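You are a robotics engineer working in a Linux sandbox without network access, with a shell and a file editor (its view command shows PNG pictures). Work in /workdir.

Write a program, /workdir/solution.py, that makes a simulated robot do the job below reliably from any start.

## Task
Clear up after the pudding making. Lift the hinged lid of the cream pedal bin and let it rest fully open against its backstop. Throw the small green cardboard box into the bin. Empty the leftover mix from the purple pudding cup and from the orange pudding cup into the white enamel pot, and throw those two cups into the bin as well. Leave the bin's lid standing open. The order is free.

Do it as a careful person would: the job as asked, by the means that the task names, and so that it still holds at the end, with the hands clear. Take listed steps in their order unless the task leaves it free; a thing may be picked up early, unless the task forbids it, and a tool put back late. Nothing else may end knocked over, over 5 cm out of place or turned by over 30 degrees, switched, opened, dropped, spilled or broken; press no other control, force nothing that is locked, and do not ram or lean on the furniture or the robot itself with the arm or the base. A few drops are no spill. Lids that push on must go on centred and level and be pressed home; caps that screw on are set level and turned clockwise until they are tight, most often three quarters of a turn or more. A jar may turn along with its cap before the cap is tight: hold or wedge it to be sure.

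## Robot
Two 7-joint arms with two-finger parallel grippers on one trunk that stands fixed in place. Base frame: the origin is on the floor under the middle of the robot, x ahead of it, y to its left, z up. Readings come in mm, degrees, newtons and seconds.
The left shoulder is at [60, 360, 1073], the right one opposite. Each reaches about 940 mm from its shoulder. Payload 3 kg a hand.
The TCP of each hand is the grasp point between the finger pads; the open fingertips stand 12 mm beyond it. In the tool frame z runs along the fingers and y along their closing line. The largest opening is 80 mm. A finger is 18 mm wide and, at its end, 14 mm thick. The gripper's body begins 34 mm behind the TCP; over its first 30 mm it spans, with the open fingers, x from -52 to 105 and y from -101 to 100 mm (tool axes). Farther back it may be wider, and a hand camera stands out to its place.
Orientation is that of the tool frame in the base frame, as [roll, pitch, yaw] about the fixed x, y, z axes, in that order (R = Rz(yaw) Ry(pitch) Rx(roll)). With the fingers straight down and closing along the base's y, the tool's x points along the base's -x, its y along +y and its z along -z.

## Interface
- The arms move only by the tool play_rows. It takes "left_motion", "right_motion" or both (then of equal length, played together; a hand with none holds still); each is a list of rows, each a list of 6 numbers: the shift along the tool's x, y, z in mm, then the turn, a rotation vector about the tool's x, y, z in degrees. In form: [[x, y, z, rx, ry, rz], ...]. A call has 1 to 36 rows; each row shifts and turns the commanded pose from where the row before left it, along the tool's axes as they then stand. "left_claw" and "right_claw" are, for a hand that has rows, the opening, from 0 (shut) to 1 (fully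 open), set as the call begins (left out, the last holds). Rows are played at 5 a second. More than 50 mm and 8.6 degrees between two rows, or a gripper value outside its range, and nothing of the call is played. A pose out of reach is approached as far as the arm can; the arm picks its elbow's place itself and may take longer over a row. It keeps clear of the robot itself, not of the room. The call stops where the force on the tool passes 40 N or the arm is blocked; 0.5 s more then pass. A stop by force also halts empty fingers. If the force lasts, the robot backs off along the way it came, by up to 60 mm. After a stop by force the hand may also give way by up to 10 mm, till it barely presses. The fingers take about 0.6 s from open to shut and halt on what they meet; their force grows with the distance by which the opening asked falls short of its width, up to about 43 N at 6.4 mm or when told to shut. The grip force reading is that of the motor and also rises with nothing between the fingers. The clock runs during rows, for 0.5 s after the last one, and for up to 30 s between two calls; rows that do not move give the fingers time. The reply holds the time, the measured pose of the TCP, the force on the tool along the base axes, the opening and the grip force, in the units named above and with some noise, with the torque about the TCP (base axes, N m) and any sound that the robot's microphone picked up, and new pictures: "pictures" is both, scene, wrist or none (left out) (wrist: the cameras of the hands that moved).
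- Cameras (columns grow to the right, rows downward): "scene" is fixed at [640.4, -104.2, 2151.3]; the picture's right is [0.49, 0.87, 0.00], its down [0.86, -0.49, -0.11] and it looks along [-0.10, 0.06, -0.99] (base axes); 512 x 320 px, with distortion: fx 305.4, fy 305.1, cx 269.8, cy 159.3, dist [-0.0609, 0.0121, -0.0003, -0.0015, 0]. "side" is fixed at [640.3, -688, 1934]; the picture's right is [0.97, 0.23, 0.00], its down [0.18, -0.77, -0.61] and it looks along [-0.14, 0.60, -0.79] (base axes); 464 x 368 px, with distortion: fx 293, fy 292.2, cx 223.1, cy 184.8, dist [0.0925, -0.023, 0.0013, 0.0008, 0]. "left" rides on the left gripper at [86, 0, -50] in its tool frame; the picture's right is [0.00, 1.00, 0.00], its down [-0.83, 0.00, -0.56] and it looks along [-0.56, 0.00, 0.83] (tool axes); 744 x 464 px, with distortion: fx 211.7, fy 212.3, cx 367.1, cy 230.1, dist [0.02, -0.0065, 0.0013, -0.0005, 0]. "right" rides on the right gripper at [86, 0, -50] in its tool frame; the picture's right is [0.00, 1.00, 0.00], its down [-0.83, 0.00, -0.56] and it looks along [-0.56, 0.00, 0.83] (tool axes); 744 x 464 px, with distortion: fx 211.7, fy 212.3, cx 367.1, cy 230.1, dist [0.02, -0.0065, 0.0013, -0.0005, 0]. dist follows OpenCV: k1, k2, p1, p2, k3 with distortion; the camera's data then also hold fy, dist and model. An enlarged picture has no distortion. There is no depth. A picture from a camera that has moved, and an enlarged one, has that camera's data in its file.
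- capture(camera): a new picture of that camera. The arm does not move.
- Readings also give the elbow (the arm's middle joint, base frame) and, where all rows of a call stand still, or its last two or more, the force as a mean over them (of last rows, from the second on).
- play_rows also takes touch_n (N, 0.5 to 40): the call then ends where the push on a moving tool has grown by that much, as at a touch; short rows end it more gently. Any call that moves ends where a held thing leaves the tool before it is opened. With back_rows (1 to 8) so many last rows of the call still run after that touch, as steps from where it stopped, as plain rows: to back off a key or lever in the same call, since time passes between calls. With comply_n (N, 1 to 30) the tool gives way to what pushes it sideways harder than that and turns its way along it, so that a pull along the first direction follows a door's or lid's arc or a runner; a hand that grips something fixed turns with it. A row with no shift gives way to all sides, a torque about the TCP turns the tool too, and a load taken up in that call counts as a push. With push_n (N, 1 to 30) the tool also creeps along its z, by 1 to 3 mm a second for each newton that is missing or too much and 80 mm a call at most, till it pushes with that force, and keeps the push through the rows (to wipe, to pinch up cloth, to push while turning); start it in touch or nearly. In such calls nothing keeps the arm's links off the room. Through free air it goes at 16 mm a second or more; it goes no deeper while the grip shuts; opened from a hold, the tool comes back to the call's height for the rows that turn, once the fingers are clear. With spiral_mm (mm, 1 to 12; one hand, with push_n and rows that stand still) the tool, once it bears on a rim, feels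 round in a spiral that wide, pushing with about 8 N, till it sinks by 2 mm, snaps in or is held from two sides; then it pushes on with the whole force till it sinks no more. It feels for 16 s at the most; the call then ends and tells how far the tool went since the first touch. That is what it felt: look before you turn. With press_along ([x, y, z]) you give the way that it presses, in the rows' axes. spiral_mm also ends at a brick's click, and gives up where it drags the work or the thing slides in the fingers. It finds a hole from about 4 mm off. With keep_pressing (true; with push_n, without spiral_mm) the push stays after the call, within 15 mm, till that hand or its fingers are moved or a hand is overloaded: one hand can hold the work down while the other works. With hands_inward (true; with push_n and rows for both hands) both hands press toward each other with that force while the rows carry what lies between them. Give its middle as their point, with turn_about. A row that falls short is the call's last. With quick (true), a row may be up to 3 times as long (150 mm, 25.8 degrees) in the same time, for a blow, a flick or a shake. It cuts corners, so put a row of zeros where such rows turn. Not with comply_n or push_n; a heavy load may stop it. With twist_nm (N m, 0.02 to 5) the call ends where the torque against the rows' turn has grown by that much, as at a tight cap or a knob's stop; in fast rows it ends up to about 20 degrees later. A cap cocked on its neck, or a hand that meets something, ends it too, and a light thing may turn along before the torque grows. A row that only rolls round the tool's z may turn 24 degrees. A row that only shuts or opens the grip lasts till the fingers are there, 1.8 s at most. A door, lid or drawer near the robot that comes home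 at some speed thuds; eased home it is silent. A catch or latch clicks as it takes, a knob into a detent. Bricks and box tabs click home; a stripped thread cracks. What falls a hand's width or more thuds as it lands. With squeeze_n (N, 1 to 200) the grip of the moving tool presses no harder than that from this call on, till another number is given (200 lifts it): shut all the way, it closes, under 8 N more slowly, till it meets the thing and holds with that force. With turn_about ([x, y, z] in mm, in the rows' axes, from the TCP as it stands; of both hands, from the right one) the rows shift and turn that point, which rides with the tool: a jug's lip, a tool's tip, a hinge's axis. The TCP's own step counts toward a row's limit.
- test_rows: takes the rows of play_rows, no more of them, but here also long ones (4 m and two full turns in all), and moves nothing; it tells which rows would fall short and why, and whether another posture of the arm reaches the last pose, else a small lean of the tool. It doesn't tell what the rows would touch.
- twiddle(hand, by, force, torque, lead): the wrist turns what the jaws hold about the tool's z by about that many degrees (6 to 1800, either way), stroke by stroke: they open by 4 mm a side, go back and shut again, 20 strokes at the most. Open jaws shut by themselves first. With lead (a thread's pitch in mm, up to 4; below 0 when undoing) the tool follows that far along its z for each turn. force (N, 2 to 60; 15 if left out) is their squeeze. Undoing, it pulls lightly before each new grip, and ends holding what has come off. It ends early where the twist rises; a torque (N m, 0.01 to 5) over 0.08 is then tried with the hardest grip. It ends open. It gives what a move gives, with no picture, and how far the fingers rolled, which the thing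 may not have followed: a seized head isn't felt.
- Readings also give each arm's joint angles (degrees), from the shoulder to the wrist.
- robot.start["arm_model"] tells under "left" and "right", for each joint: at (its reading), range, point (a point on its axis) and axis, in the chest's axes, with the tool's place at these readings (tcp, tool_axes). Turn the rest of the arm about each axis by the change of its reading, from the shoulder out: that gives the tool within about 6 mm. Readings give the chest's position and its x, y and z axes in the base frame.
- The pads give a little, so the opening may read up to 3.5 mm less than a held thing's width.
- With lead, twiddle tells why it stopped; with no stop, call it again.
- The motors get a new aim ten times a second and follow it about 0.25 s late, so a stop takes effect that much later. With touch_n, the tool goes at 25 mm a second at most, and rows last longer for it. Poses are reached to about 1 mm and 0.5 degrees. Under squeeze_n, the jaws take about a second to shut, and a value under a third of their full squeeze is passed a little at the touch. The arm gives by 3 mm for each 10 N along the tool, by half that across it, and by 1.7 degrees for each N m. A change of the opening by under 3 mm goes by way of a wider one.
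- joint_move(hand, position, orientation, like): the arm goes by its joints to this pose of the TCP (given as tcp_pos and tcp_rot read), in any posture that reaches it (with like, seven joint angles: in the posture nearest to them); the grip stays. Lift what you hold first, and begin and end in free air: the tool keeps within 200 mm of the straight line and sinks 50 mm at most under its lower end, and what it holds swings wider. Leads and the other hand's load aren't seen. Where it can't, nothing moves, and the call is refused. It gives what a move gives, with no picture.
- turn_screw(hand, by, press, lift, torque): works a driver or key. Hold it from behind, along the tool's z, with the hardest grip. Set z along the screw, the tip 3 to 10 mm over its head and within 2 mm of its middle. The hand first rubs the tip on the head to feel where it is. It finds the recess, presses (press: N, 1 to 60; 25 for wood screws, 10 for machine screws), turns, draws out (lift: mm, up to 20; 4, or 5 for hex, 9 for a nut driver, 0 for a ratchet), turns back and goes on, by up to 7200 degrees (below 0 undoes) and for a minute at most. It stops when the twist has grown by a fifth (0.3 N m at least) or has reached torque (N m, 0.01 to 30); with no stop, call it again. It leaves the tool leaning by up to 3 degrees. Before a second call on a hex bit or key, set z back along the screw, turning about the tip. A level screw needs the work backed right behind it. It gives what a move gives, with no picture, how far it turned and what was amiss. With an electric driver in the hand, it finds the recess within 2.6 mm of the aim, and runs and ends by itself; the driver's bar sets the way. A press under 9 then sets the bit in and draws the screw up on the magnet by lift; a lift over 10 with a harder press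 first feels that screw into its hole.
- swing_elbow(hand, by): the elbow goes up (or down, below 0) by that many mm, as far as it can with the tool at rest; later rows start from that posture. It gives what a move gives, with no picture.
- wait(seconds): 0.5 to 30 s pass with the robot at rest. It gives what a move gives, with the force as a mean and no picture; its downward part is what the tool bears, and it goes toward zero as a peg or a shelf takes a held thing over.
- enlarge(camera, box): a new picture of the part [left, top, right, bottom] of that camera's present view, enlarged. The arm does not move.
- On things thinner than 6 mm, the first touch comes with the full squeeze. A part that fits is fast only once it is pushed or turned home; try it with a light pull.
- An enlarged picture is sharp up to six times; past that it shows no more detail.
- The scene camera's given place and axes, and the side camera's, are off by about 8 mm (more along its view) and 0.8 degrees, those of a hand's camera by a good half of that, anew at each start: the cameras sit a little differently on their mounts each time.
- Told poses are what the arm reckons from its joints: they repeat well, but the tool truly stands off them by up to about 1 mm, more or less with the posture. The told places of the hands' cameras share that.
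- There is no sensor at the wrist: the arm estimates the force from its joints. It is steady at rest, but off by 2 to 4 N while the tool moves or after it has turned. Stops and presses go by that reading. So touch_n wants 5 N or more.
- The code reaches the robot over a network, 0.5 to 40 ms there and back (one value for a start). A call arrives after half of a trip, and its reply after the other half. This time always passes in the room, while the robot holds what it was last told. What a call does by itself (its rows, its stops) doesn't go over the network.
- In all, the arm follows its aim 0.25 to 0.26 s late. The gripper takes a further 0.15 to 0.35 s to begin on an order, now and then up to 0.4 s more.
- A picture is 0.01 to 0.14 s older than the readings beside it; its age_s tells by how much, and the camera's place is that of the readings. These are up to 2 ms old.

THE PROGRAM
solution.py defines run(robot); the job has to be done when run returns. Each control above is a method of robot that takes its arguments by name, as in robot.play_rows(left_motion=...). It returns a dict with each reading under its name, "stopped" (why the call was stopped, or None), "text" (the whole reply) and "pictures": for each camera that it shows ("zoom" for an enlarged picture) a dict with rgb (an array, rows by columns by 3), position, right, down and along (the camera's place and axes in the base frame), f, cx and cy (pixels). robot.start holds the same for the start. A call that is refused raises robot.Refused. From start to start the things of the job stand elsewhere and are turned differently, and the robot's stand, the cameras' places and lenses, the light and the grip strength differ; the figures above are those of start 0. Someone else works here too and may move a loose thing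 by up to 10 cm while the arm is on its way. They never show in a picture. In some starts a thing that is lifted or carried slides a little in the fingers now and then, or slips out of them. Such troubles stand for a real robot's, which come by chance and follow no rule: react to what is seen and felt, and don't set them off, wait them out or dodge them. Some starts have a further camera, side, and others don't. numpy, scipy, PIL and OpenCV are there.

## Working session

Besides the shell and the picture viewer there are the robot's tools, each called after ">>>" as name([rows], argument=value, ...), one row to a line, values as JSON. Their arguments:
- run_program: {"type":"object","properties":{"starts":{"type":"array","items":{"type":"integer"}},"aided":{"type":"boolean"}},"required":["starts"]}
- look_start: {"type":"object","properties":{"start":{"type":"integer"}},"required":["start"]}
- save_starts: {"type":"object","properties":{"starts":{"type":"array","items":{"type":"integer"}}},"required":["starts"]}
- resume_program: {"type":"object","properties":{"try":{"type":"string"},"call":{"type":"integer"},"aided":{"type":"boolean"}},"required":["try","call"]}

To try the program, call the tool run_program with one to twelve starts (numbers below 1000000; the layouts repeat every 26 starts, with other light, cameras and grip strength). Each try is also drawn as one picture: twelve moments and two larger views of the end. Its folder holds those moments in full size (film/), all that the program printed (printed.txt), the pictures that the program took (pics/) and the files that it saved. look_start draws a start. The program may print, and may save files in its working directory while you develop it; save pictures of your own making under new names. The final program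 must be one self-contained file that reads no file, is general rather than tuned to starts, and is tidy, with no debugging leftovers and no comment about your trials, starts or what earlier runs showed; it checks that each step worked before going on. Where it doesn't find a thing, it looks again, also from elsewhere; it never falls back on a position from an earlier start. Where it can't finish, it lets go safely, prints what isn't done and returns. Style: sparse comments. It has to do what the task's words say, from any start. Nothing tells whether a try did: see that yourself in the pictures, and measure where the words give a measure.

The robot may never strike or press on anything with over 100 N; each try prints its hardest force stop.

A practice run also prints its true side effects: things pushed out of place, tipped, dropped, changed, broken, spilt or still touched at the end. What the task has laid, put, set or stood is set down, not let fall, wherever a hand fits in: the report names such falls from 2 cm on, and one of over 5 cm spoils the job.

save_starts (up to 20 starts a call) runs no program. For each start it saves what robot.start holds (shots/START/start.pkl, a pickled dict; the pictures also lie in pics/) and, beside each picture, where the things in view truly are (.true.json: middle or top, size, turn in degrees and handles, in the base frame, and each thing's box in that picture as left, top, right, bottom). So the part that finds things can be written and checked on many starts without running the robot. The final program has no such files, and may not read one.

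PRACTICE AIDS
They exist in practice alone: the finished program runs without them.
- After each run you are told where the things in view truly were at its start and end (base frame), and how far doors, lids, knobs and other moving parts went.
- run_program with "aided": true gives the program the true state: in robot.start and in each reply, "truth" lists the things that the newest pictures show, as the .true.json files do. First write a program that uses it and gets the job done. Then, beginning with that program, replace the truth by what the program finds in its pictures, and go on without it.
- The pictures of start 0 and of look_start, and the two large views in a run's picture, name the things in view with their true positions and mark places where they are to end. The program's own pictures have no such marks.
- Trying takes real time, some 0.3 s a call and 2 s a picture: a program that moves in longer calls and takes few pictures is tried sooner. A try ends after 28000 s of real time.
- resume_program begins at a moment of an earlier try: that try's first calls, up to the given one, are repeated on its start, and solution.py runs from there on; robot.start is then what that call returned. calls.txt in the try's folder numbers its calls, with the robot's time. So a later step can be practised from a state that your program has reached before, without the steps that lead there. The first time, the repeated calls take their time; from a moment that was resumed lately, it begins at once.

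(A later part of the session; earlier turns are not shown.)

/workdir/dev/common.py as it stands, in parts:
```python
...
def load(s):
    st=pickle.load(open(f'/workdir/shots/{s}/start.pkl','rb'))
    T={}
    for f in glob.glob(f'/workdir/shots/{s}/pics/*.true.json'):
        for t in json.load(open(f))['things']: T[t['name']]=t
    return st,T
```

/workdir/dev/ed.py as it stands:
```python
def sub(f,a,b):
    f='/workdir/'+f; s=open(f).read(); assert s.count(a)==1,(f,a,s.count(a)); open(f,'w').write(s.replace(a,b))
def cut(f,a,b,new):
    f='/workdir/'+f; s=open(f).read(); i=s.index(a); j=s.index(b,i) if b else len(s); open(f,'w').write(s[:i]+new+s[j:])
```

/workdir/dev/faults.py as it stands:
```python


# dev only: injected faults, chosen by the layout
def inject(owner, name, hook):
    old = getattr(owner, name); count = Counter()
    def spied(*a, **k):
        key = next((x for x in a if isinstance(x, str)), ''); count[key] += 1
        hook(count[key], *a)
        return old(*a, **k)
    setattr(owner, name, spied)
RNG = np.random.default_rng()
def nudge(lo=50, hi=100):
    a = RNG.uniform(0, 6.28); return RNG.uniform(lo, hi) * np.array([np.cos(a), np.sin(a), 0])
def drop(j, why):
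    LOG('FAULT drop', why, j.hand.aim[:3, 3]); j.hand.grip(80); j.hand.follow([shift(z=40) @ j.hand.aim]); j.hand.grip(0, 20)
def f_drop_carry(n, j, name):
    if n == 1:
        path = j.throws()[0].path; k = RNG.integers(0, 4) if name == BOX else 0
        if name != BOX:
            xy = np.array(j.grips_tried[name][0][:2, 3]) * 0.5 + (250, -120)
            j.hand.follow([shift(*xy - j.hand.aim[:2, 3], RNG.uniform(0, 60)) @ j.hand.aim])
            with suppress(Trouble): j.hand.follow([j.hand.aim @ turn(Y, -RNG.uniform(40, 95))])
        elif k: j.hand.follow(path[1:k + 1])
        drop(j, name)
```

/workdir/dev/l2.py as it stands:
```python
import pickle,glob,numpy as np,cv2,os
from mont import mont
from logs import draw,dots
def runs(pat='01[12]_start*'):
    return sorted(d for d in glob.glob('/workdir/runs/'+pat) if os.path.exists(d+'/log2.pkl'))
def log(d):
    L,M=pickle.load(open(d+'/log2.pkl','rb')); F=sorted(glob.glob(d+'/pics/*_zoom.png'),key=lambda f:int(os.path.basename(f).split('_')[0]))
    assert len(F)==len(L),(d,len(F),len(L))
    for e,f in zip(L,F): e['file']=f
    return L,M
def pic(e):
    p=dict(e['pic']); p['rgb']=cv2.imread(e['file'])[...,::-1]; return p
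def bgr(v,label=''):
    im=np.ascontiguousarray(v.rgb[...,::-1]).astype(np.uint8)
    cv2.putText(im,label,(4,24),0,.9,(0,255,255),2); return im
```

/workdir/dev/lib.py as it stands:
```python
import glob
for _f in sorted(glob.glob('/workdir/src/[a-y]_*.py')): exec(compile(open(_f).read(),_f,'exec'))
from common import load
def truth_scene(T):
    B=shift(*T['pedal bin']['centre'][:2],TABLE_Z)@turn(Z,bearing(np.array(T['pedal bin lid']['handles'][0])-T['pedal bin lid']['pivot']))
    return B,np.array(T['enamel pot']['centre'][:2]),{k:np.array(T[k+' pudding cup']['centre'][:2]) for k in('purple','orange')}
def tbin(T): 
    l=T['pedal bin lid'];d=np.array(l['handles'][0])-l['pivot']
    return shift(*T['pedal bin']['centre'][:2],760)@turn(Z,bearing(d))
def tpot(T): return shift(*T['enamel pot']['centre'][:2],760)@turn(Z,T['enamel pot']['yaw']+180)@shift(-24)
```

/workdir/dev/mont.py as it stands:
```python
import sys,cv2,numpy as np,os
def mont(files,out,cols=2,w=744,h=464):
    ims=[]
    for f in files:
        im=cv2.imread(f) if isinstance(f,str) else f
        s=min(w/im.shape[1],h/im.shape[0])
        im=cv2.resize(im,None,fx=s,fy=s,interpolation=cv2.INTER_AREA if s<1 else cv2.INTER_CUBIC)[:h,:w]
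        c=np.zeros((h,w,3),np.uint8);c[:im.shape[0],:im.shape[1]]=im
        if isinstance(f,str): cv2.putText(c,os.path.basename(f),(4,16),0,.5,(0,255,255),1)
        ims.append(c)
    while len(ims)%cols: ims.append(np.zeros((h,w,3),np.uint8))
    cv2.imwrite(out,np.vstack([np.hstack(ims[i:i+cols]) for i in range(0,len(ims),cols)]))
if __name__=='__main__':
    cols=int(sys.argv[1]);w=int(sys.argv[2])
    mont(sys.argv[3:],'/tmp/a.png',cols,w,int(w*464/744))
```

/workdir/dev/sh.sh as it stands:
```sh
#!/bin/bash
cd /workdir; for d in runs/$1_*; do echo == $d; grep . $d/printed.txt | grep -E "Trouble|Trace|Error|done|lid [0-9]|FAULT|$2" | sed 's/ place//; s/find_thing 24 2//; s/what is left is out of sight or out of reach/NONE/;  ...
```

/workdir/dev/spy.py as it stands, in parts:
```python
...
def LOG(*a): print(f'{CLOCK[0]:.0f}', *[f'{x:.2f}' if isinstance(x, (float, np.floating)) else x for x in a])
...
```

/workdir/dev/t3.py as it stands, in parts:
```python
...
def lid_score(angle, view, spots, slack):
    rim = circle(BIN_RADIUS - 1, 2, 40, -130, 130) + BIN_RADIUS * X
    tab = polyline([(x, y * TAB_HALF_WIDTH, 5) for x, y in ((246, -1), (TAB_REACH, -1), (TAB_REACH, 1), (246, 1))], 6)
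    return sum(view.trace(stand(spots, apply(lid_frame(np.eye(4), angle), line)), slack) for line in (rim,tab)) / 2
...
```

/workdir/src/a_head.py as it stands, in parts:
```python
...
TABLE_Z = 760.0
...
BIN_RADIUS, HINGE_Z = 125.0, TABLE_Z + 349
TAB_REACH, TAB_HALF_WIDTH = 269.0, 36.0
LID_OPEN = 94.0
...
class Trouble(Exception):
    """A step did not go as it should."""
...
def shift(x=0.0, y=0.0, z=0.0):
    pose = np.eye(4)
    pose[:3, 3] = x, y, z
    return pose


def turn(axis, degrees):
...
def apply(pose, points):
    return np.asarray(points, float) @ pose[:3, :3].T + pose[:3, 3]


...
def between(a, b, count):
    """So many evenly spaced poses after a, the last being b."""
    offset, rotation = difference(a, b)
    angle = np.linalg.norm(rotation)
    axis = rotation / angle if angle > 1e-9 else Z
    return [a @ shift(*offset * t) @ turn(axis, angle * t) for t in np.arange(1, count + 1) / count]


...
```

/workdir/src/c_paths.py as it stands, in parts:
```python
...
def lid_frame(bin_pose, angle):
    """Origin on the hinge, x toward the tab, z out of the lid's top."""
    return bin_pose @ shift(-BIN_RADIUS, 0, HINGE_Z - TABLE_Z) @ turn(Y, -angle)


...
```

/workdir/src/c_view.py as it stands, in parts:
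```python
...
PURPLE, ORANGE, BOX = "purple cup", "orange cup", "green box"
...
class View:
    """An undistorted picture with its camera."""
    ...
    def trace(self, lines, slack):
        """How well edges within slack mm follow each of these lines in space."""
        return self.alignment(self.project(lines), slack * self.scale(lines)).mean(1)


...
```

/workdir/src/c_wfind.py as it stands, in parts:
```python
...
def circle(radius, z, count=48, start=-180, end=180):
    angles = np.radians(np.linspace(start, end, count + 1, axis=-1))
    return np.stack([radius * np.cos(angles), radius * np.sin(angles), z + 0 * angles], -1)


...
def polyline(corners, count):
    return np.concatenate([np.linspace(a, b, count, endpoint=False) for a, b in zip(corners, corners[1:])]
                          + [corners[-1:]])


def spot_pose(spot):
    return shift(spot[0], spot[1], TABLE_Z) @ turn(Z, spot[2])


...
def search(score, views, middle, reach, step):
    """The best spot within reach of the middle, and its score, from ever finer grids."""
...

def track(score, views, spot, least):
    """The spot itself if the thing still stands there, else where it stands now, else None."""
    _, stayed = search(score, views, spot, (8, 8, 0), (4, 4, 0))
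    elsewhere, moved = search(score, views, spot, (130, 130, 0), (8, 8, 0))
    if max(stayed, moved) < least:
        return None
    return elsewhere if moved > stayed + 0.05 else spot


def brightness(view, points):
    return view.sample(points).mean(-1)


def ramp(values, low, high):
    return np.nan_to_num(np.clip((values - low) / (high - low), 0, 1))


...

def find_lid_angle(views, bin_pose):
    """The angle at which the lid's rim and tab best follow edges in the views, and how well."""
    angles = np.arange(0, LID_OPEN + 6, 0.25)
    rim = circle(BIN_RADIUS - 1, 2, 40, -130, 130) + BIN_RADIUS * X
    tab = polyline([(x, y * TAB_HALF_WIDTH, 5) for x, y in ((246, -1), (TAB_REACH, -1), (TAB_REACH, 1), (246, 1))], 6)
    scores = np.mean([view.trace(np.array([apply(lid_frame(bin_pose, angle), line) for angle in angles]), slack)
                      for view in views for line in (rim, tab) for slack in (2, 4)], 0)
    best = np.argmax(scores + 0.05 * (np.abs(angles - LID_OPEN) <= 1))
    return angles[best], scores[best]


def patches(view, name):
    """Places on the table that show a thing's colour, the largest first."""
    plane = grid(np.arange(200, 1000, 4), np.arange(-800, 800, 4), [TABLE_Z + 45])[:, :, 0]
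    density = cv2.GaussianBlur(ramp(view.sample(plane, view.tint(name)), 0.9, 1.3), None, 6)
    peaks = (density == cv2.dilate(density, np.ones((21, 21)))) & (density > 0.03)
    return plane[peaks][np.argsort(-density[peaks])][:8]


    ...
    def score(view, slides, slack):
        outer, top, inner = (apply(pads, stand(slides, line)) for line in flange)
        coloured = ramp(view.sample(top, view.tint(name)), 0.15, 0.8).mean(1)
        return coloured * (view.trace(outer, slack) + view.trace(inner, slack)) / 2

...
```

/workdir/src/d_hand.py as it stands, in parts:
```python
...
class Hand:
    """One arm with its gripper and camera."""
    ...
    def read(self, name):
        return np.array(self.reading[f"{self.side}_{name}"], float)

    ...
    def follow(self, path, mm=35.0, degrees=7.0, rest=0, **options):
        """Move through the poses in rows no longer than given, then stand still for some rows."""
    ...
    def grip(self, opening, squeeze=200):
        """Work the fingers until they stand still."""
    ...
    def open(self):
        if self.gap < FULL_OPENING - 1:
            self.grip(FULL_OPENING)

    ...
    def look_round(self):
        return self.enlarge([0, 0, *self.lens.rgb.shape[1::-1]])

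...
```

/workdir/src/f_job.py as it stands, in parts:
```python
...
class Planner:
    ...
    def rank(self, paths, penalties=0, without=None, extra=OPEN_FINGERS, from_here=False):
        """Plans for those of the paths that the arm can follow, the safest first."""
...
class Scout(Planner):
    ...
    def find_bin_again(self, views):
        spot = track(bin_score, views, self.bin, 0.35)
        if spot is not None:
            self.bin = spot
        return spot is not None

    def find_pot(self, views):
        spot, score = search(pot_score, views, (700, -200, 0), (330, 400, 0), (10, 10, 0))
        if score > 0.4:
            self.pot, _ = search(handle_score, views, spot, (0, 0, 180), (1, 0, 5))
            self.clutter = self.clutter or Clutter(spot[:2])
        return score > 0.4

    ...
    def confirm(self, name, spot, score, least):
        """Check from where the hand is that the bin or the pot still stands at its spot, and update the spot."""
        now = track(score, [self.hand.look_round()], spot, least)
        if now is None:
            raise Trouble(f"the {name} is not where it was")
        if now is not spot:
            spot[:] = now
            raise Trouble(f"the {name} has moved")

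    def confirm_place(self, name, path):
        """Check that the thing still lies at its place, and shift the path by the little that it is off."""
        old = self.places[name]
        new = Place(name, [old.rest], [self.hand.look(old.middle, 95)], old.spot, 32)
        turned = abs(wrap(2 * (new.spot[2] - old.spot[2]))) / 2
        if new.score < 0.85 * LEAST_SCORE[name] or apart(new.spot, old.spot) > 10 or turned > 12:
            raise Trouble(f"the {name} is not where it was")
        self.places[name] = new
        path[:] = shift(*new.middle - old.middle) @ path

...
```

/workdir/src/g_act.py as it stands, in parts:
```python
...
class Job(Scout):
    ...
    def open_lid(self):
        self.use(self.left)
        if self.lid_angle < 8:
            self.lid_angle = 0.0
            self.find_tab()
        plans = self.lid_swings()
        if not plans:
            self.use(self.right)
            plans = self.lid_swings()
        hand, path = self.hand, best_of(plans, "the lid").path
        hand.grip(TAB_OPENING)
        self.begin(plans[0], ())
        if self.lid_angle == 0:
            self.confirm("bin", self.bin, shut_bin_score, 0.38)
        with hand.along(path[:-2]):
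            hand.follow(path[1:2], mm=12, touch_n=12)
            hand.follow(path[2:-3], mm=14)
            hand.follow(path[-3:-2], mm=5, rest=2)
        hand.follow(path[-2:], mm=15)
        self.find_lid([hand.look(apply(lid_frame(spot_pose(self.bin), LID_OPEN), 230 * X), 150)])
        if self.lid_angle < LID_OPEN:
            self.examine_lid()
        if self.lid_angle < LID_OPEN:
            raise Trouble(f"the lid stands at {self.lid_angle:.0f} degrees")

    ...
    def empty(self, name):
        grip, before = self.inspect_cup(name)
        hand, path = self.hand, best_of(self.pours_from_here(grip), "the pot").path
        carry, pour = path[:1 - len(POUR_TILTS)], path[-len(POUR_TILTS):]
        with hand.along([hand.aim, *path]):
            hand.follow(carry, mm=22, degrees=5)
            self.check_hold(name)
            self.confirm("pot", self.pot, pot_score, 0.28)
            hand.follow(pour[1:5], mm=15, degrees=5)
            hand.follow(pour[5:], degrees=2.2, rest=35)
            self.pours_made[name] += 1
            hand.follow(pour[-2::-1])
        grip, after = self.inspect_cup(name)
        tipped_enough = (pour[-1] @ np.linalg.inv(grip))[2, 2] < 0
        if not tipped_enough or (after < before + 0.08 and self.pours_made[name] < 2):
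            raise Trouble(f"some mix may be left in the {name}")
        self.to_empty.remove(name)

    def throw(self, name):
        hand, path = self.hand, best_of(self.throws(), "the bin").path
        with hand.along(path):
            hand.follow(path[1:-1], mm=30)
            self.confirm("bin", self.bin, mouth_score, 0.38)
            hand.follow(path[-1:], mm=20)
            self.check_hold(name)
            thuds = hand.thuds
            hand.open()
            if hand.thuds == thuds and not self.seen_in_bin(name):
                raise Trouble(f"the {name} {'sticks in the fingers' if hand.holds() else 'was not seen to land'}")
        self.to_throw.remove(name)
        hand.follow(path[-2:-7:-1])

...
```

```bash
cd /workdir; dev/sh.sh 016 "confirm.* 130|find_tab " 60 | sed 's/confirm\/track//g; s/_score 130//g'
```

```text
== runs/016_start6
32 find_tab shut_bin_score 16 [ 633.8 167.5 -168.4] 0.73;32 FAULT bin [-23.2 -36. 0. ] [ 610.5 131.5 -143.7];38  shut_bin [ 637. 166. -143.7] 0.50;T: bin has moved;45 find_tab shut_bin_score 16 [ 635. 165. -158.4] 0.45;T: lid's tab is not where it seemed;51 find_tab shut_bin_score 16 [ 633.5 167.2 -168.4] 0.73;58  shut_bin [ 636. 165.2 -168.4] 0.64;74 lid 94.00 0.54;84 FAULT box [ 56. -25. 0.];84 FAULT purple [-52.7 2. 0. ];84 FAULT orange [-8.7 17.1 0. ];T: orange NOTHERE;101 FAULT box [-49.3 -29.9 0. ];101 FAULT purple [-5.5 62.8 0. ];118 FAULT pot [ 67. -36.4 0. ];124  pot [ 771.6 -177.1 40. ] 0.26;T: pot NOTHERE;139  pot [ 771.6 -178.1 40. ] 0.27;T: pot NOTHERE;155  pot [ 771.6 -177.6 40. ] 0.28;T: pot NOTHERE;170  pot [ 772.6 -178.1 40. ] 0.28;T: pot has moved;207 FAULT box [52.9 -4.5 0. ];207 FAULT purple [-42.1 89.7 0. ];229  pot [ 770.1 -177. 40. ] 0.49;254 FAULT mouth [-51.7 -18.3 0. ];260  mouth [ 634.3 166.4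 -168.4] 0.52;T: bin has moved;280  mouth [ 633.8 165.9 -168.4] 0.55;294 FAULT box [-57.6 -35.5 0. ];294 FAULT purple [-61.3 -76.4 0. ];T: box NOTHERE;309 FAULT purple [ 8.1 55.9 0. ];326 FAULT mouth [-85.4 -30.3 0. ];333  mouth [ 634.4 166.7 -168.4] 0.55;T: bin has moved;351  mouth [ 632.9 166.7 -168.4] 0.64;365 

== runs/016_start7
31 find_tab shut_bin_score 16 [537.2 178. 110.2] 0.68;31 FAULT bin [53.4 63.3 0. ] [590.6 241.3 132.1];37  shut_bin [539.1 177.8 132.1] 0.47;T: bin has moved;44 find_tab shut_bin_score 16 [538.1 177.3 117.9] 0.46;T: lid's tab is not where it seemed;49 find_tab shut_bin_score 16 [537. 177.2 109.9] 0.66;54  shut_bin [538.5 175.8 109.9] 0.62;70 lid 94.25 0.51;80 FAULT box [ 38.9 -47.4 0. ];80 FAULT purple [47.2 -9.2 0. ];80 FAULT orange [ 37.4 -26.6 0. ];T: orange NOTHERE;99 FAULT box [38.3 50.8 0. ];99 FAULT purple [ 39.8 -17.2 0. ];117 FAULT pot [ 59.5 -21.5 0. ];123  pot [ 676.3 -133.6 -87.5] 0.37;T: pot has moved;137  pot [ 673.3 -130.6 -87.5] 0.48;164 FAULT mouth [-45.3 14.9 0. ];174  mouth [532.2 176.7 109.9] 0.59;T: bin has moved;198  mouth [531.7 177.7 109.9] 0.53;210 FAULT box [ 4.8 -18.4 0. ];210 FAULT purple [-44.4 32.8 0. ];T: box NOTHERE;228 FAULT purple [ 1.7 60.9 0. ];248 FAULT mouth [-59.3 19.5 0. ];255  mouth [534.3 171.2 109.9] 0.66;T: bin has moved;276  mouth [537.8 175.7 109.9] 0.51;286 FAULT purple [-1.8 74.9 0. ];T: purple NOTHERE;322 FAULT pot [57.9 39.7 0. ];330  pot [ 674.3 -128.4 -87.5] 0.45;T: pot has moved;347  pot [ 673.3 -130.4 -87.5] 0.48;374 FAULT mouth [-58.7 19.3 0. ];383  mouth [530.1 171.5 109.9

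== runs/016_start8
29 find_tab shut_bin_score 16 [635.5 194.2 124.5] 0.70;29 FAULT bin [-58.6 4.3 0. ] [576.9 198.6 112.5];34  shut_bin [634.9 195.1 112.5] 0.50;T: bin has moved;41 find_tab shut_bin_score 16 [635.4 194.1 124.5] 0.68;47  shut_bin [633.4 192.1 124.5] 0.62;63 lid 93.75 0.55;73 FAULT box [ 5. 17. 0.];73 FAULT purple [-44.8 -88.3 0. ];73 FAULT orange [-15.3 -21.5 0. ];T: box NOTHERE;92 FAULT purple [-40.5 -55.1 0. ];92 FAULT orange [30.1 -2.2 0. ];108 FAULT mouth [-51.6 10.7 0. ];116  mouth [637.8 198.3 124.5] 0.62;T: bin has moved;140  mouth [638.8 197.8 124.5] 0.63;149 FAULT purple [-14.1 10.3 0. ];149 FAULT orange [ 43.4 -17.7 0. ];T: purple NOTHERE;166 FAULT orange [-49.5 -13.8 0. ];184 FAULT pot [-76.4 -17.3 0. ];192  pot [ 827.2 -186.3 -17.5] 0.57;T: pot has moved;209  pot [ 828.2 -186.3 -17.5] 0.53;236 FAULT mouth [-58.5 12.1 0. ];244  mouth [635.8 198.9 124.5] 0.54;T: bin has moved;269  mouth [633.3 193.9 124.5] 0.59;281 FAULT orange [ 68.5 -30.2 0. ];T: orange NOTHERE;311 FAULT pot [-42.1 -76. 0. ];319  pot [ 828.3 -186. 147.5] 0.43;T: pot has moved;336  pot [ 828.8 -187. 147.5] 0.43;363 FAULT mouth [-75.1 15.6 0. ];371  mouth [639.6 199. 124.5] 0.56;T: bin has moved;395  mouth [635.1 193. 124.5] 0.58;4

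== runs/016_start9
30 find_tab shut_bin_score 16 [ 588. 221.5 -181.1] 0.71;30 FAULT bin [-32.8 -48.7 0. ] [ 555.2 172.8 -165.3];36  shut_bin [ 587.7 220.3 -165.3] 0.49;T: bin has moved;42 find_tab shut_bin_score 16 [ 588.2 222.8 -179.9] 0.65;48  shut_bin [ 589.7 222.3 -179.9] 0.63;64 lid 93.75 0.23;75 lid 93.25 0.45;81 FAULT box [59. 26.2 0. ];81 FAULT purple [ -0.5 -51.3 0. ];81 FAULT orange [ 4.4 -34.1 0. ];T: box NOTHERE;101 FAULT purple [-23.2 15. 0. ];101 FAULT orange [-12.9 13.9 0. ];121 FAULT mouth [-81.7 -20.5 0. ];127  mouth [ 586. 221.8 -179.9] 0.65;T: bin has moved;146  mouth [ 588. 218.3 -179.9] 0.60;160 FAULT purple [31.8 18.6 0. ];160 FAULT orange [ 9.9 -12. 0. ];T: purple NOTHERE;175 FAULT orange [ 37.5 -66.5 0. ];192 FAULT pot [-79.6 35.9 0. ];202  pot [ 808.1 -165. 95. ] 0.61;T: pot has moved;224  pot [ 805.6 -165. 95. ] 0.48;250 FAULT mouth [-71.8 -18. 0. ];259  mouth [ 586.2 220.8 -179.9] 0.53;T: bin has moved;284  mouth [ 587.2 221.8 -179.9] 0.63;296 FAULT orange [ 44.9 -62.6 0. ];T: orange NOTHERE;328 FAULT pot [ 49.8 -69.7 0. ];334  pot [ 806.7 -166.9 95. ] 0.51;T: pot has moved;349  pot [ 805.7 -164.4 95. ] 0.49;376 FAULT mouth [-94.8 -23.8 0. ];385  mouth [ 590.4 221.6 -179.9] 0.56;T: bin has moved;410  mouth_
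```

```bash
cd /workdir/dev; python - <<'E'
from ed import *
cut('src/c_wfind.py','def track(','def brightness','''def track(score, views, spot):
    """Where a thing that stood at the spot stands now, and its score; the spot itself, if it has stayed."""
    _, stayed = search(score, views, spot, (8, 8, 0), (4, 4, 0))
    elsewhere, moved = search(score, views, spot, (130, 130, 0), (8, 8, 0))
    return (elsewhere, moved) if moved > stayed + 0.05 else (spot, stayed)


''')
f='src/f_job.py'
cut(f,'        spot = track(bin_score','    def find_pot','''        spot, score = track(bin_score, views, self.bin)
        if score > 0.37:
            self.bin = spot
        return score > 0.37

''')
cut(f,'        now = track(score','    def confirm_place','''        now, fit = track(score, [self.hand.look_round()], spot)
        if now is not spot and fit > least - 0.1:
            spot[:] = now
            raise Trouble(f"the {name} has moved")
        if fit < least:
            raise Trouble(f"the {name} is not where it was")

''')
f='src/g_act.py'
sub(f,'shut_bin_score, 0.38','shut_bin_score, 0.4');sub(f,'mouth_score, 0.38','mouth_score, 0.4');sub(f,'pot_score, 0.28','pot_score, 0.3')
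E
cat > f3.py <<'E'
def f_lay(n, j, name):
    if n > 1: return
    h = j.hand; xy = j.grips_tried[name][0][:2, 3] if name == BOX else np.array(j.grips_tried[name][0][:2, 3]) + (30, 0)
    if name != BOX: h.follow([shift(*xy - h.aim[:2, 3]) @ h.aim])
    down = h.aim @ turn(Y, 28 if name != BOX else 0)
    paths = [between(h.aim, shift(z=TABLE_Z + z - h.aim[2, 3]) @ down @ turn(Y, a), 4) for z in (55, 70, 85) for a in ((45,) if name != BOX else (65, -65))]
    plans = j.rank(paths, [p[-1][2, 3] for p in paths], from_here=True)
    if plans:
        h.follow(plans[0].path); LOG('FAULT lay', name, h.aim[:3, 3]); h.grip(80); h.follow([shift(z=40) @ h.aim @ shift(z=-40), plans[0].path[0]]); h.grip(0, 20)
        raise Trouble('laid down')
def f_refuse(n, j, name):
    if n <= 4: raise Trouble('refused')
def misc():
    inject(Job, 'throw', f_refuse)
    old = Job.lid_swings; c = Counter()
    def swings(j):
        c[0] += 1; plans = old(j)
        if c[0] == 1: LOG('FAULT miss'); return [p._replace(path=[p.path[0]] + [q @ shift(z=-30) for q in p.path[1:]]) for p in plans]
        if c[0] == 2: LOG('FAULT short'); return [p._replace(path=p.path[:8] + [shift(z=900) @ p.path[8]] * 0 + [p.path[8]] * 2 + [p.path[8] @ shift(z=-45), shift(z=35) @ p.path[8] @ shift(z=-70)]) for p in plans]
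        return plans
    Job.lid_swings = swings
    Hand.thuds = property(lambda s: 0, lambda s, v: None)
    ob = globals()['bare_share']; globals()['bare_share'] = lambda *a: ob(*a) * 0
def lefty():
    old = Job.picks
    Job.picks = lambda j, name, *a: [] if j.hand is j.right and CALLS['n'] < 5 else old(j, name, *a)
    inject(Job, 'choose', lambda n, j: CALLS.update(n=1))
CALLS = Counter()
_run2 = run
def run(robot):
    T = {t['name']: t for t in robot.start['truth']}; key = tuple(T['pedal bin']['centre'][:2]); print(key)
    k = min(KEYS, key=lambda k: np.hypot(*np.subtract(KEYS[k], key)))
    if k in (10, 11, 12): inject(Job, 'throw', f_lay)
    if k in (13, 14): misc()
    if k in (22,): lefty()
    _run2(robot)
E
python - <<'E' >> f3.py
import json
K={}
for k in (10,11,12,13,14,22):
    d=json.load(open(f'/workdir/shots/{k}/pics/000_scene.true.json')); d=d if isinstance(d,list) else d['things']
    K[k]=[t['centre'][:2] for t in d if t['name']=='pedal bin'][0]
print('KEYS =',K)
E
tail -1 f3.py; ./mk.sh dev/spy.py dev/faults.py dev/f3.py
```

```text
KEYS = {10: [616.0, 145.0], 11: [574.0, 140.0], 12: [635.0, 188.0], 13: [608.0, 207.0], 14: [582.0, 157.0], 22: [623.0, 235.0]}
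```

>>> run_program(starts=[10,11,12,13,14,22], aided=true)

```text
start 10: the program ran to its end; ended at 254 s after 135 calls; force stops 0; side effects: none; picture: runs/017_start10/film.png
truly, at the start (base frame, mm): pedal bin lid middle [616.0, 146.0, 1123.0], turned to -0.0 degrees (shut 0.0, open 94.0); empty agar box middle [630.0, -144.0, 797.0], turned -163.0 degrees; pedal bin middle [616.0, 145.0, 932.0], turned -166.0 degrees; purple pudding cup middle [548.0, -313.0, 783.0], turned 7.0 degrees; enamel pot middle [844.0, -249.0, 806.0], turned 85.0 degrees; orange pudding cup middle [372.0, -283.0, 783.0], turned -145.0 degrees
truly, at the end (base frame, mm): pedal bin lid middle [653.0, 1.0, 1234.0], turned to 94.0 degrees (shut 0.0, open 94.0); empty agar box middle [664.0, 143.0, 799.0], turned -11.0 degrees; pedal bin middle [616.0, 144.0, 932.0], turned -165.0 degrees; purple pudding cup middle [572.0, 201.0, 815.0], turned 132.0 degrees; enamel pot middle [844.0, -249.0, 806.0], turned 85.0 degrees; orange pudding cup middle [560.0, 132.0, 807.0], turned -16.0 degrees
truly, parts that move: pedal bin lid turns from 0 (shut) to 94 (open) degrees: -0 at the start, -0 to 94 on the way, 94 at the end; pedal turns from 0 (shut) to 6 (open) degrees: -0 at the start, -0 to -0 on the way, -0 at the end; gas knob turns from 0 (shut) to 170 (open) degrees: 0 at the start, 0 to 0 on the way, 0 at the end; agar box flap turns from 0 (shut) to 150 (open) degrees: -0 at the start, -0 to 1.3 on the way, 1.2 at the end; cartridge cover turns from 0 (shut) to 120 (open) degrees: -0 at the start, -0 to -0 on the way, -0 at the end; cartridge lock slides from 0 (shut) to 10 (open) mm: 0 at the start, 0 to 0 on the way, 0 at the end; agar box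 flap turns from 0 (shut) to 150 (open) degrees: -0 at the start, -0 to -0 on the way, -0 at the end; agar box flap turns from 0 (shut) to 150 (open) degrees: -0 at the start, -0 to -0 on the way, -0 at the end

start 11: the program ran to its end; ended at 251 s after 136 calls; force stops 0; side effects: none; picture: runs/017_start11/film.png
truly, at the start (base frame, mm): pedal bin lid middle [574.0, 141.0, 1123.0], turned to -0.0 degrees (shut 0.0, open 94.0); empty agar box middle [570.0, -60.0, 797.0], turned -90.0 degrees; pedal bin middle [574.0, 140.0, 932.0], turned -166.0 degrees; purple pudding cup middle [539.0, -179.0, 783.0], turned 48.0 degrees; enamel pot middle [768.0, -172.0, 806.0], turned 101.0 degrees; orange pudding cup middle [386.0, -119.0, 783.0], turned 28.0 degrees
truly, at the end (base frame, mm): pedal bin lid middle [611.0, -4.0, 1234.0], turned to 94.0 degrees (shut 0.0, open 94.0); empty agar box middle [508.0, 163.0, 799.0], turned -55.0 degrees; pedal bin middle [573.0, 139.0, 932.0], turned -165.0 degrees; purple pudding cup middle [556.0, 122.0, 807.0], turned 57.0 degrees; enamel pot middle [768.0, -172.0, 806.0], turned 101.0 degrees; orange pudding cup middle [655.0, 135.0, 815.0], turned 90.0 degrees
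truly, parts that move: pedal bin lid turns from 0 (shut) to 94 (open) degrees: -0 at the start, -0 to 94 on the way, 94 at the end; pedal turns from 0 (shut) to 6 (open) degrees: -0 at the start, -0 to -0 on the way, -0 at the end; agar box flap turns from 0 (shut) to 150 (open) degrees: -0 at the start, -0 to 27.7 on the way, 27.3 at the end; gas knob turns from 0 (shut) to 170 (open) degrees: 0 at the start, 0 to 0 on the way, 0 at the end; cartridge cover turns from 0 (shut) to 120 (open) degrees: -0 at the start, -0 to -0 on the way, -0 at the end; cartridge lock slides from 0 (shut) to 10 (open) mm: 0 at the start, 0 to 0 on the way, 0 at the end; agar box flap turns from 0 (shut) to 150 (open) degrees: -0 at the start, -0 to -0 on the way, -0 at the end; agar box flap turns from 0 (shut) to 150 (open) degrees: 27.7 at the start, 27.7 to 27.7 on the way, 27.7 at the end

start 12: the program ran to its end; ended at 250 s after 136 calls; force stops 0; side effects: none; picture: runs/017_start12/film.png
truly, at the start (base frame, mm): pedal bin lid middle [634.0, 188.0, 1123.0], turned to -0.0 degrees (shut 0.0, open 94.0); empty agar box middle [560.0, -12.0, 797.0], turned -122.0 degrees; pedal bin middle [635.0, 188.0, 932.0], turned -92.0 degrees; purple pudding cup middle [550.0, -332.0, 783.0], turned -160.0 degrees; enamel pot middle [817.0, -285.0, 806.0], turned 81.0 degrees; orange pudding cup middle [384.0, -152.0, 783.0], turned -28.0 degrees
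truly, at the end (base frame, mm): pedal bin lid middle [783.0, 183.0, 1234.0], turned to 94.0 degrees (shut 0.0, open 94.0); empty agar box middle [569.0, 157.0, 799.0], turned 116.0 degrees; pedal bin middle [635.0, 188.0, 932.0], turned -92.0 degrees; purple pudding cup middle [666.0, 119.0, 807.0], turned 157.0 degrees; enamel pot middle [817.0, -285.0, 806.0], turned 81.0 degrees; orange pudding cup middle [704.0, 210.0, 807.0], turned -172.0 degrees
truly, parts that move: pedal bin lid turns from 0 (shut) to 94 (open) degrees: -0 at the start, -0 to 94 on the way, 94 at the end; pedal turns from 0 (shut) to 6 (open) degrees: -0 at the start, -0 to -0 on the way, -0 at the end; agar box flap turns from 0 (shut) to 150 (open) degrees: -0 at the start, -0 to 35.5 on the way, 34.7 at the end; gas knob turns from 0 (shut) to 170 (open) degrees: 0 at the start, 0 to 0 on the way, 0 at the end; cartridge cover turns from 0 (shut) to 120 (open) degrees: -0 at the start, -0 to -0 on the way, -0 at the end; cartridge lock slides from 0 (shut) to 10 (open) mm: 0 at the start, 0 to 0 on the way, 0 at the end

start 13: the program ran to its end; ended at 627 s after 376 calls; force stops 0; side effects: none; picture: runs/017_start13/film.png
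truly, at the start (base frame, mm): pedal bin lid middle [607.0, 208.0, 1123.0], turned to -0.0 degrees (shut 0.0, open 94.0); empty agar box middle [557.0, -145.0, 797.0], turned 74.0 degrees; pedal bin middle [608.0, 207.0, 932.0], turned -143.0 degrees; purple pudding cup middle [520.0, -382.0, 783.0], turned -82.0 degrees; enamel pot middle [737.0, -172.0, 806.0], turned 86.0 degrees; orange pudding cup middle [505.0, -55.0, 783.0], turned 9.0 degrees
truly, at the end (base frame, mm): pedal bin lid middle [699.0, 89.0, 1234.0], turned to 94.0 degrees (shut 0.0, open 94.0); empty agar box middle [672.0, 235.0, 802.0], turned 109.0 degrees; pedal bin middle [607.0, 205.0, 932.0], turned -142.0 degrees; purple pudding cup middle [611.0, 125.0, 816.0], turned 172.0 degrees; enamel pot middle [737.0, -172.0, 806.0], turned 86.0 degrees; orange pudding cup middle [534.0, 208.0, 815.0], turned 63.0 degrees
truly, parts that move: pedal bin lid turns from 0 (shut) to 94 (open) degrees: -0 at the start, -0 to 94 on the way, 94 at the end; pedal turns from 0 (shut) to 6 (open) degrees: -0 at the start, -0 to -0 on the way, -0 at the end; agar box flap turns from 0 (shut) to 150 (open) degrees: -0 at the start, -0 to -0 on the way, -0 at the end; gas knob turns from 0 (shut) to 170 (open) degrees: 0 at the start, 0 to 0 on the way, 0 at the end; cartridge cover turns from 0 (shut) to 120 (open) degrees: -0 at the start, -0 to -0 on the way, -0 at the end; cartridge lock slides from 0 (shut) to 10 (open) mm: 0 at the start, 0 to 0 on the way, 0 at the end; agar box flap turns from 0 (shut) to 150 (open) degrees: -0 at the start, -0 to -0 on the way, -0 at the end; agar box flap turns from 0 (shut) to 150 (open) degrees: 0 at the start, 0 to 0 on the way, 0 at the end

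start 14: the program ran to its end; ended at 542 s after 309 calls; force stops 0; side effects: none; picture: runs/017_start14/film.png
truly, at the start (base frame, mm): pedal bin lid middle [582.0, 156.0, 1123.0], turned to -0.0 degrees (shut 0.0, open 94.0); empty agar box middle [568.0, -115.0, 797.0], turned 166.0 degrees; pedal bin middle [582.0, 157.0, 932.0], turned -19.0 degrees; purple pudding cup middle [477.0, -242.0, 783.0], turned -154.0 degrees; enamel pot middle [770.0, -190.0, 806.0], turned -94.0 degrees; orange pudding cup middle [332.0, -191.0, 783.0], turned -3.0 degrees
truly, at the end (base frame, mm): pedal bin lid middle [631.0, 297.0, 1234.0], turned to 94.0 degrees (shut 0.0, open 94.0); empty agar box middle [613.0, 201.0, 799.0], turned -34.0 degrees; pedal bin middle [582.0, 157.0, 932.0], turned -19.0 degrees; purple pudding cup middle [517.0, 177.0, 807.0], turned -27.0 degrees; enamel pot middle [770.0, -190.0, 806.0], turned -94.0 degrees; orange pudding cup middle [571.0, 101.0, 815.0], turned 156.0 degrees
truly, parts that move: pedal bin lid turns from 0 (shut) to 94 (open) degrees: -0 at the start, -0 to 94 on the way, 94 at the end; gas knob turns from 0 (shut) to 170 (open) degrees: 0 at the start, 0 to 0 on the way, 0 at the end; agar box flap turns from 0 (shut) to 150 (open) degrees: -0 at the start, -0 to 0.8 on the way, 0.3 at the end; pedal turns from 0 (shut) to 6 (open) degrees: -0 at the start, -0 to -0 on the way, -0 at the end; agar box flap turns from 0 (shut) to 150 (open) degrees: -0 at the start, -0 to -0 on the way, -0 at the end; agar box flap turns from 0 (shut) to 150 (open) degrees: -0 at the start, -0 to -0 on the way, -0 at the end; agar box flap turns from 0 (shut) to 150 (open) degrees: -0 at the start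, -0 to -0 on the way, -0 at the end; agar box flap turns from 0 (shut) to 150 (open) degrees: -0 at the start, -0 to -0 on the way, -0 at the end

start 22: the program ran to its end; ended at 287 s after 168 calls; force stops 0; side effects: none; picture: runs/017_start22/film.png
truly, at the start (base frame, mm): pedal bin lid middle [623.0, 234.0, 1123.0], turned to -0.0 degrees (shut 0.0, open 94.0); empty agar box middle [556.0, -26.0, 797.0], turned 16.0 degrees; pedal bin middle [623.0, 235.0, 932.0], turned -12.0 degrees; purple pudding cup middle [512.0, -326.0, 783.0], turned -107.0 degrees; enamel pot middle [768.0, -118.0, 806.0], turned 35.0 degrees; orange pudding cup middle [377.0, 51.0, 783.0], turned 110.0 degrees
truly, at the end (base frame, mm): pedal bin lid middle [655.0, 379.0, 1234.0], turned to 94.0 degrees (shut 0.0, open 94.0); empty agar box middle [674.0, 245.0, 799.0], turned -76.0 degrees; pedal bin middle [623.0, 235.0, 932.0], turned -12.0 degrees; purple pudding cup middle [592.0, 310.0, 816.0], turned 67.0 degrees; enamel pot middle [768.0, -118.0, 806.0], turned 35.0 degrees; orange pudding cup middle [602.0, 207.0, 816.0], turned -159.0 degrees
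truly, parts that move: pedal bin lid turns from 0 (shut) to 94 (open) degrees: -0 at the start, -0 to 94 on the way, 94 at the end; agar box flap turns from 0 (shut) to 150 (open) degrees: -0 at the start, -0 to 0.7 on the way, 0.6 at the end; pedal turns from 0 (shut) to 6 (open) degrees: -0 at the start, -0 to -0 on the way, -0 at the end; cartridge cover turns from 0 (shut) to 120 (open) degrees: -0 at the start, -0 to -0 on the way, -0 at the end; gas knob turns from 0 (shut) to 170 (open) degrees: 0 at the start, 0 to 0 on the way, 0 at the end; cartridge lock slides from 0 (shut) to 10 (open) mm: 0 at the start, 0 to 0 on the way, 0 at the end; agar box flap turns from 0 (shut) to 150 (open) degrees: -0 at the start, -0 to -0 on the way, -0 at the end; agar box flap turns from 0 (shut) to 150 (open) degrees: 0.7 at the start, 0.7 to 0.7 on the way, 0.7 at the end
```

```bash
cd /workdir; dev/sh.sh 017 "24 2 rest|gap [1-9]|inbin|choose|  !.*(touch|force)" 70 | sed 's/Trouble: refused;[0-9]* gap [0-9.]*;/R;/g'
```

```text
== runs/017_start10
50 lid 94.00 0.56;60 choose right box 1.18;78 gap 54.70;100 choose right purple 4.78;118 gap 64.30;174 choose right orange 5.57;188 gap 65.00;250 lid 93.75 0.67;All done.;

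== runs/017_start11
52 lid 94.25 0.59;62 choose right box 3.28;80 gap 28.50;102 choose right orange 5.24;120 gap 63.60;173 choose right purple 5.28;188 gap 63.60;246 lid 93.75 0.65;All done.;

== runs/017_start12
53 lid 94.50 0.42;62 choose right box 1.39;79 gap 29.00;101 choose right purple 4.74;117 gap 64.70;172 choose right orange 4.90;186 gap 63.50;246 lid 94.50 0.54;All done.;

== runs/017_start13
29 FAULT miss;52 lid 70.00 0.09;64 lid 0.25 0.53;T: lid stands at 0 degrees;66 FAULT short;85 lid 42.50 0.18;96 lid 0.25 0.53;T: lid stands at 0 degrees;122 lid 94.25 0.61;134 choose right box 1.76;149 gap 53.10;R;R;R;R;162 gap 52.80;187 box rest 0 [ 558.5 -145.5 72. ] 0.77;187 choose right box 1.82;205 gap 52.80;218 inbin True;226 choose right orange 4.86;243 gap 64.10;Trouble: some mix may be left in the orange;276 gap 64.10;R;R;R;R;315 gap 63.80; ! 325.0 195 let_go/follow play_rows stopped in row 13 (right hand): the force on the tool changed by as much as was asked; the commanded pose now lies on the row's line, as far along as the tool got ["stopped in row 13 (right hand): the force on the tool changed by as much as was asked; the commanded pose now lies on the row's line, as far along as the tool got"];343 orange rest 0 [503.5 -56.5 0. ] 0.91;343 choose right orange 1.93;358 gap 64.40;371 inbin False;T: orange was not seen to land;422 orange rest 1 [600.5 520. 241.5] 0.28;438 inbin True;443 choose right purple 4.79;458 gap 65.00;Trouble: some mix may be left in the purple;494 gap 65.00;R;R;R;R;534 gap 64.70; ! 546.3 320 let_go/f

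== runs/017_start14
31 FAULT miss;54 lid 2.25 0.14;64 lid 0.50 0.49;T: lid stands at 0 degrees;68 FAULT short;85 lid 41.25 0.30;94 lid 1.00 0.53;T: lid stands at 1 degrees;119 lid 93.75 0.57;130 choose right box 1.42;146 gap 29.00;R;R;R;R;160 gap 29.00; ! 168.0 111 let_go/follow play_rows stopped in row 13 (right hand): the force on the tool changed by as much as was asked; the commanded pose now lies on the row's line, as far along as the tool got ["stopped in row 13 (right hand): the force on the tool changed by as much as was asked; the commanded pose now lies on the row's line, as far along as the tool got"];188 box rest 0 [ 568. -112. 166.5] 0.79;188 choose right box 1.98;204 gap 54.60;217 inbin True;226 choose right purple 4.88;241 gap 65.10;Trouble: some mix may be left in the purple;278 gap 65.10;R;R;R;R;317 gap 65.10;349 purple rest 0 [ 476. -240.5 0. ] 0.91;349 choose right purple 1.64;363 gap 64.00;376 inbin True;383 choose right orange 5.29;396 gap 64.00;Trouble: some mix may be left in the orange;431 gap 64.00;R;R;R;R;470 gap 64.00;500 orange rest 0 [ 330.5 -189.5 0. ] 0.89;500 choose right orange 1.99;513 gap 65.50;526 inbin True;539 lid 94

== runs/017_start22
54 lid 93.50 0.63;69 choose left box 1.35;85 gap 54.80;Trouble: NONE;Trouble: NONE;Trouble: NONE;138 choose right orange 4.86;154 gap 65.50;207 choose right purple 4.97;222 gap 63.60;283 lid 93.50 0.33;All done.;
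```

```bash
cd /workdir/dev; python - <<'E'
from ed import *
cut('src/c_wfind.py','def find_lid_angle(','def patches','''def lid_score(view, frames):
    """For each pose of the lid: edges along its rim and tab, and a face that is not black."""
    rim, face = (circle(radius, 2, 40, -130, 130) + BIN_RADIUS * X for radius in (BIN_RADIUS - 1, 80))
    tab = polyline([(x, y * TAB_HALF_WIDTH, 5) for x, y in ((246, -1), (TAB_REACH, -1), (TAB_REACH, 1), (246, 1))], 6)
    rim, face, tab = (np.array([apply(frame, points) for frame in frames]) for points in (rim, face, tab))
    black = ramp(brightness(view, face) / view.rgb.mean(), 0.45, 0.25).mean(1)
    return (1 - black) * np.mean([view.trace(lines, slack) for lines in (rim, tab) for slack in (2, 4)], 0)


def find_lid_angle(views, bin_pose):
    """The lid's angle and its score. Where the views leave it open, the lid is likeliest on its backstop."""
    angles = np.arange(0, LID_OPEN + 6, 0.25)
    scores = np.mean([lid_score(view, [lid_frame(bin_pose, angle) for angle in angles]) for view in views], 0)
    best = np.argmax(scores + 0.05 * (np.abs(angles - LID_OPEN) <= 1))
    return angles[best], scores[best]


''')
sub('src/c_wfind.py','Where the views leave it open, the lid is likeliest on its backstop.','Of angles that fit alike, the one at the backstop is likeliest.')
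sub('dev/f3.py','(55, 70, 85)','(55, 70, 85, 100, 115, 130)')
E
cat > t5.py <<'E'
from lib import *
from l2 import *
import re,sys
np.set_printoptions(precision=2,suppress=True,linewidth=200)
A=np.arange(0,100,.25)
for d in runs('01[457]*'):
    L,M=log(d); P=open(d+'/printed.txt').read()
    B=np.array(re.findall(r'find_tab shut_bin_score 16 \[(.*?)\]',P)[-1].split(),float)
    F=[lid_frame(spot_pose(B),a) for a in A]; out=[]
    for es in ([e for e in L if e['tag']=='open_lid/look'][-1:],[e for e in L if 'examine_lid' in e['tag']][-2:]):
        s=np.mean([lid_score(View(pic(e),M[e['cam']]),F) for e in es],0)
        out.append(f'{A[s.argmax()]} {s[A>92.9].max():.2f} <92:{s[A<92].max():.2f} <80:{s[A<80].max():.2f}')
    print(d[-10:],*out,sep=' | ')
E
python t5.py
```

```text
14_start43 | 94.0 0.62 <92:0.13 <80:0.06 | 93.75 0.38 <92:0.28 <80:0.22
14_start48 | 93.75 0.51 <92:0.26 <80:0.11 | 91.25 0.37 <92:0.39 <80:0.31
14_start50 | 94.0 0.50 <92:0.11 <80:0.07 | 94.0 0.60 <92:0.35 <80:0.22
tart777777 | 94.0 0.62 <92:0.17 <80:0.05 | 94.25 0.48 <92:0.18 <80:0.07
015_start0 | 94.0 0.58 <92:0.12 <80:0.06 | 93.5 0.41 <92:0.16 <80:0.15
015_start1 | 94.25 0.45 <92:0.24 <80:0.03 | 94.0 0.63 <92:0.45 <80:0.14
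015_start2 | 93.75 0.42 <92:0.16 <80:0.16 | 94.0 0.52 <92:0.32 <80:0.13
015_start3 | 93.75 0.52 <92:0.16 <80:0.16 | 94.25 0.53 <92:0.30 <80:0.13
015_start4 | 94.5 0.54 <92:0.18 <80:0.18 | 94.0 0.38 <92:0.24 <80:0.14
015_start5 | 93.5 0.65 <92:0.25 <80:0.15 | 93.5 0.57 <92:0.39 <80:0.15
17_start10 | 94.0 0.55 <92:0.10 <80:0.06 | 93.75 0.67 <92:0.44 <80:0.15
17_start11 | 94.25 0.59 <92:0.17 <80:0.11 | 93.75 0.66 <92:0.44 <80:0.12
17_start12 | 94.5 0.42 <92:0.07 <80:0.07 | 94.5 0.54 <92:0.32 <80:0.17
17_start13 | 94.25 0.60 <92:0.13 <80:0.04 | 93.75 0.68 <92:0.46 <80:0.13
17_start14 | 93.75 0.57 <92:0.45 <80:0.05 | 94.0 0.58 <92:0.14 <80:0.07
17_start22 | 93.5 0.63 <92:0.27 <80:0.10 | 93.5 0.33 <92:0.10 <80:0.04
```

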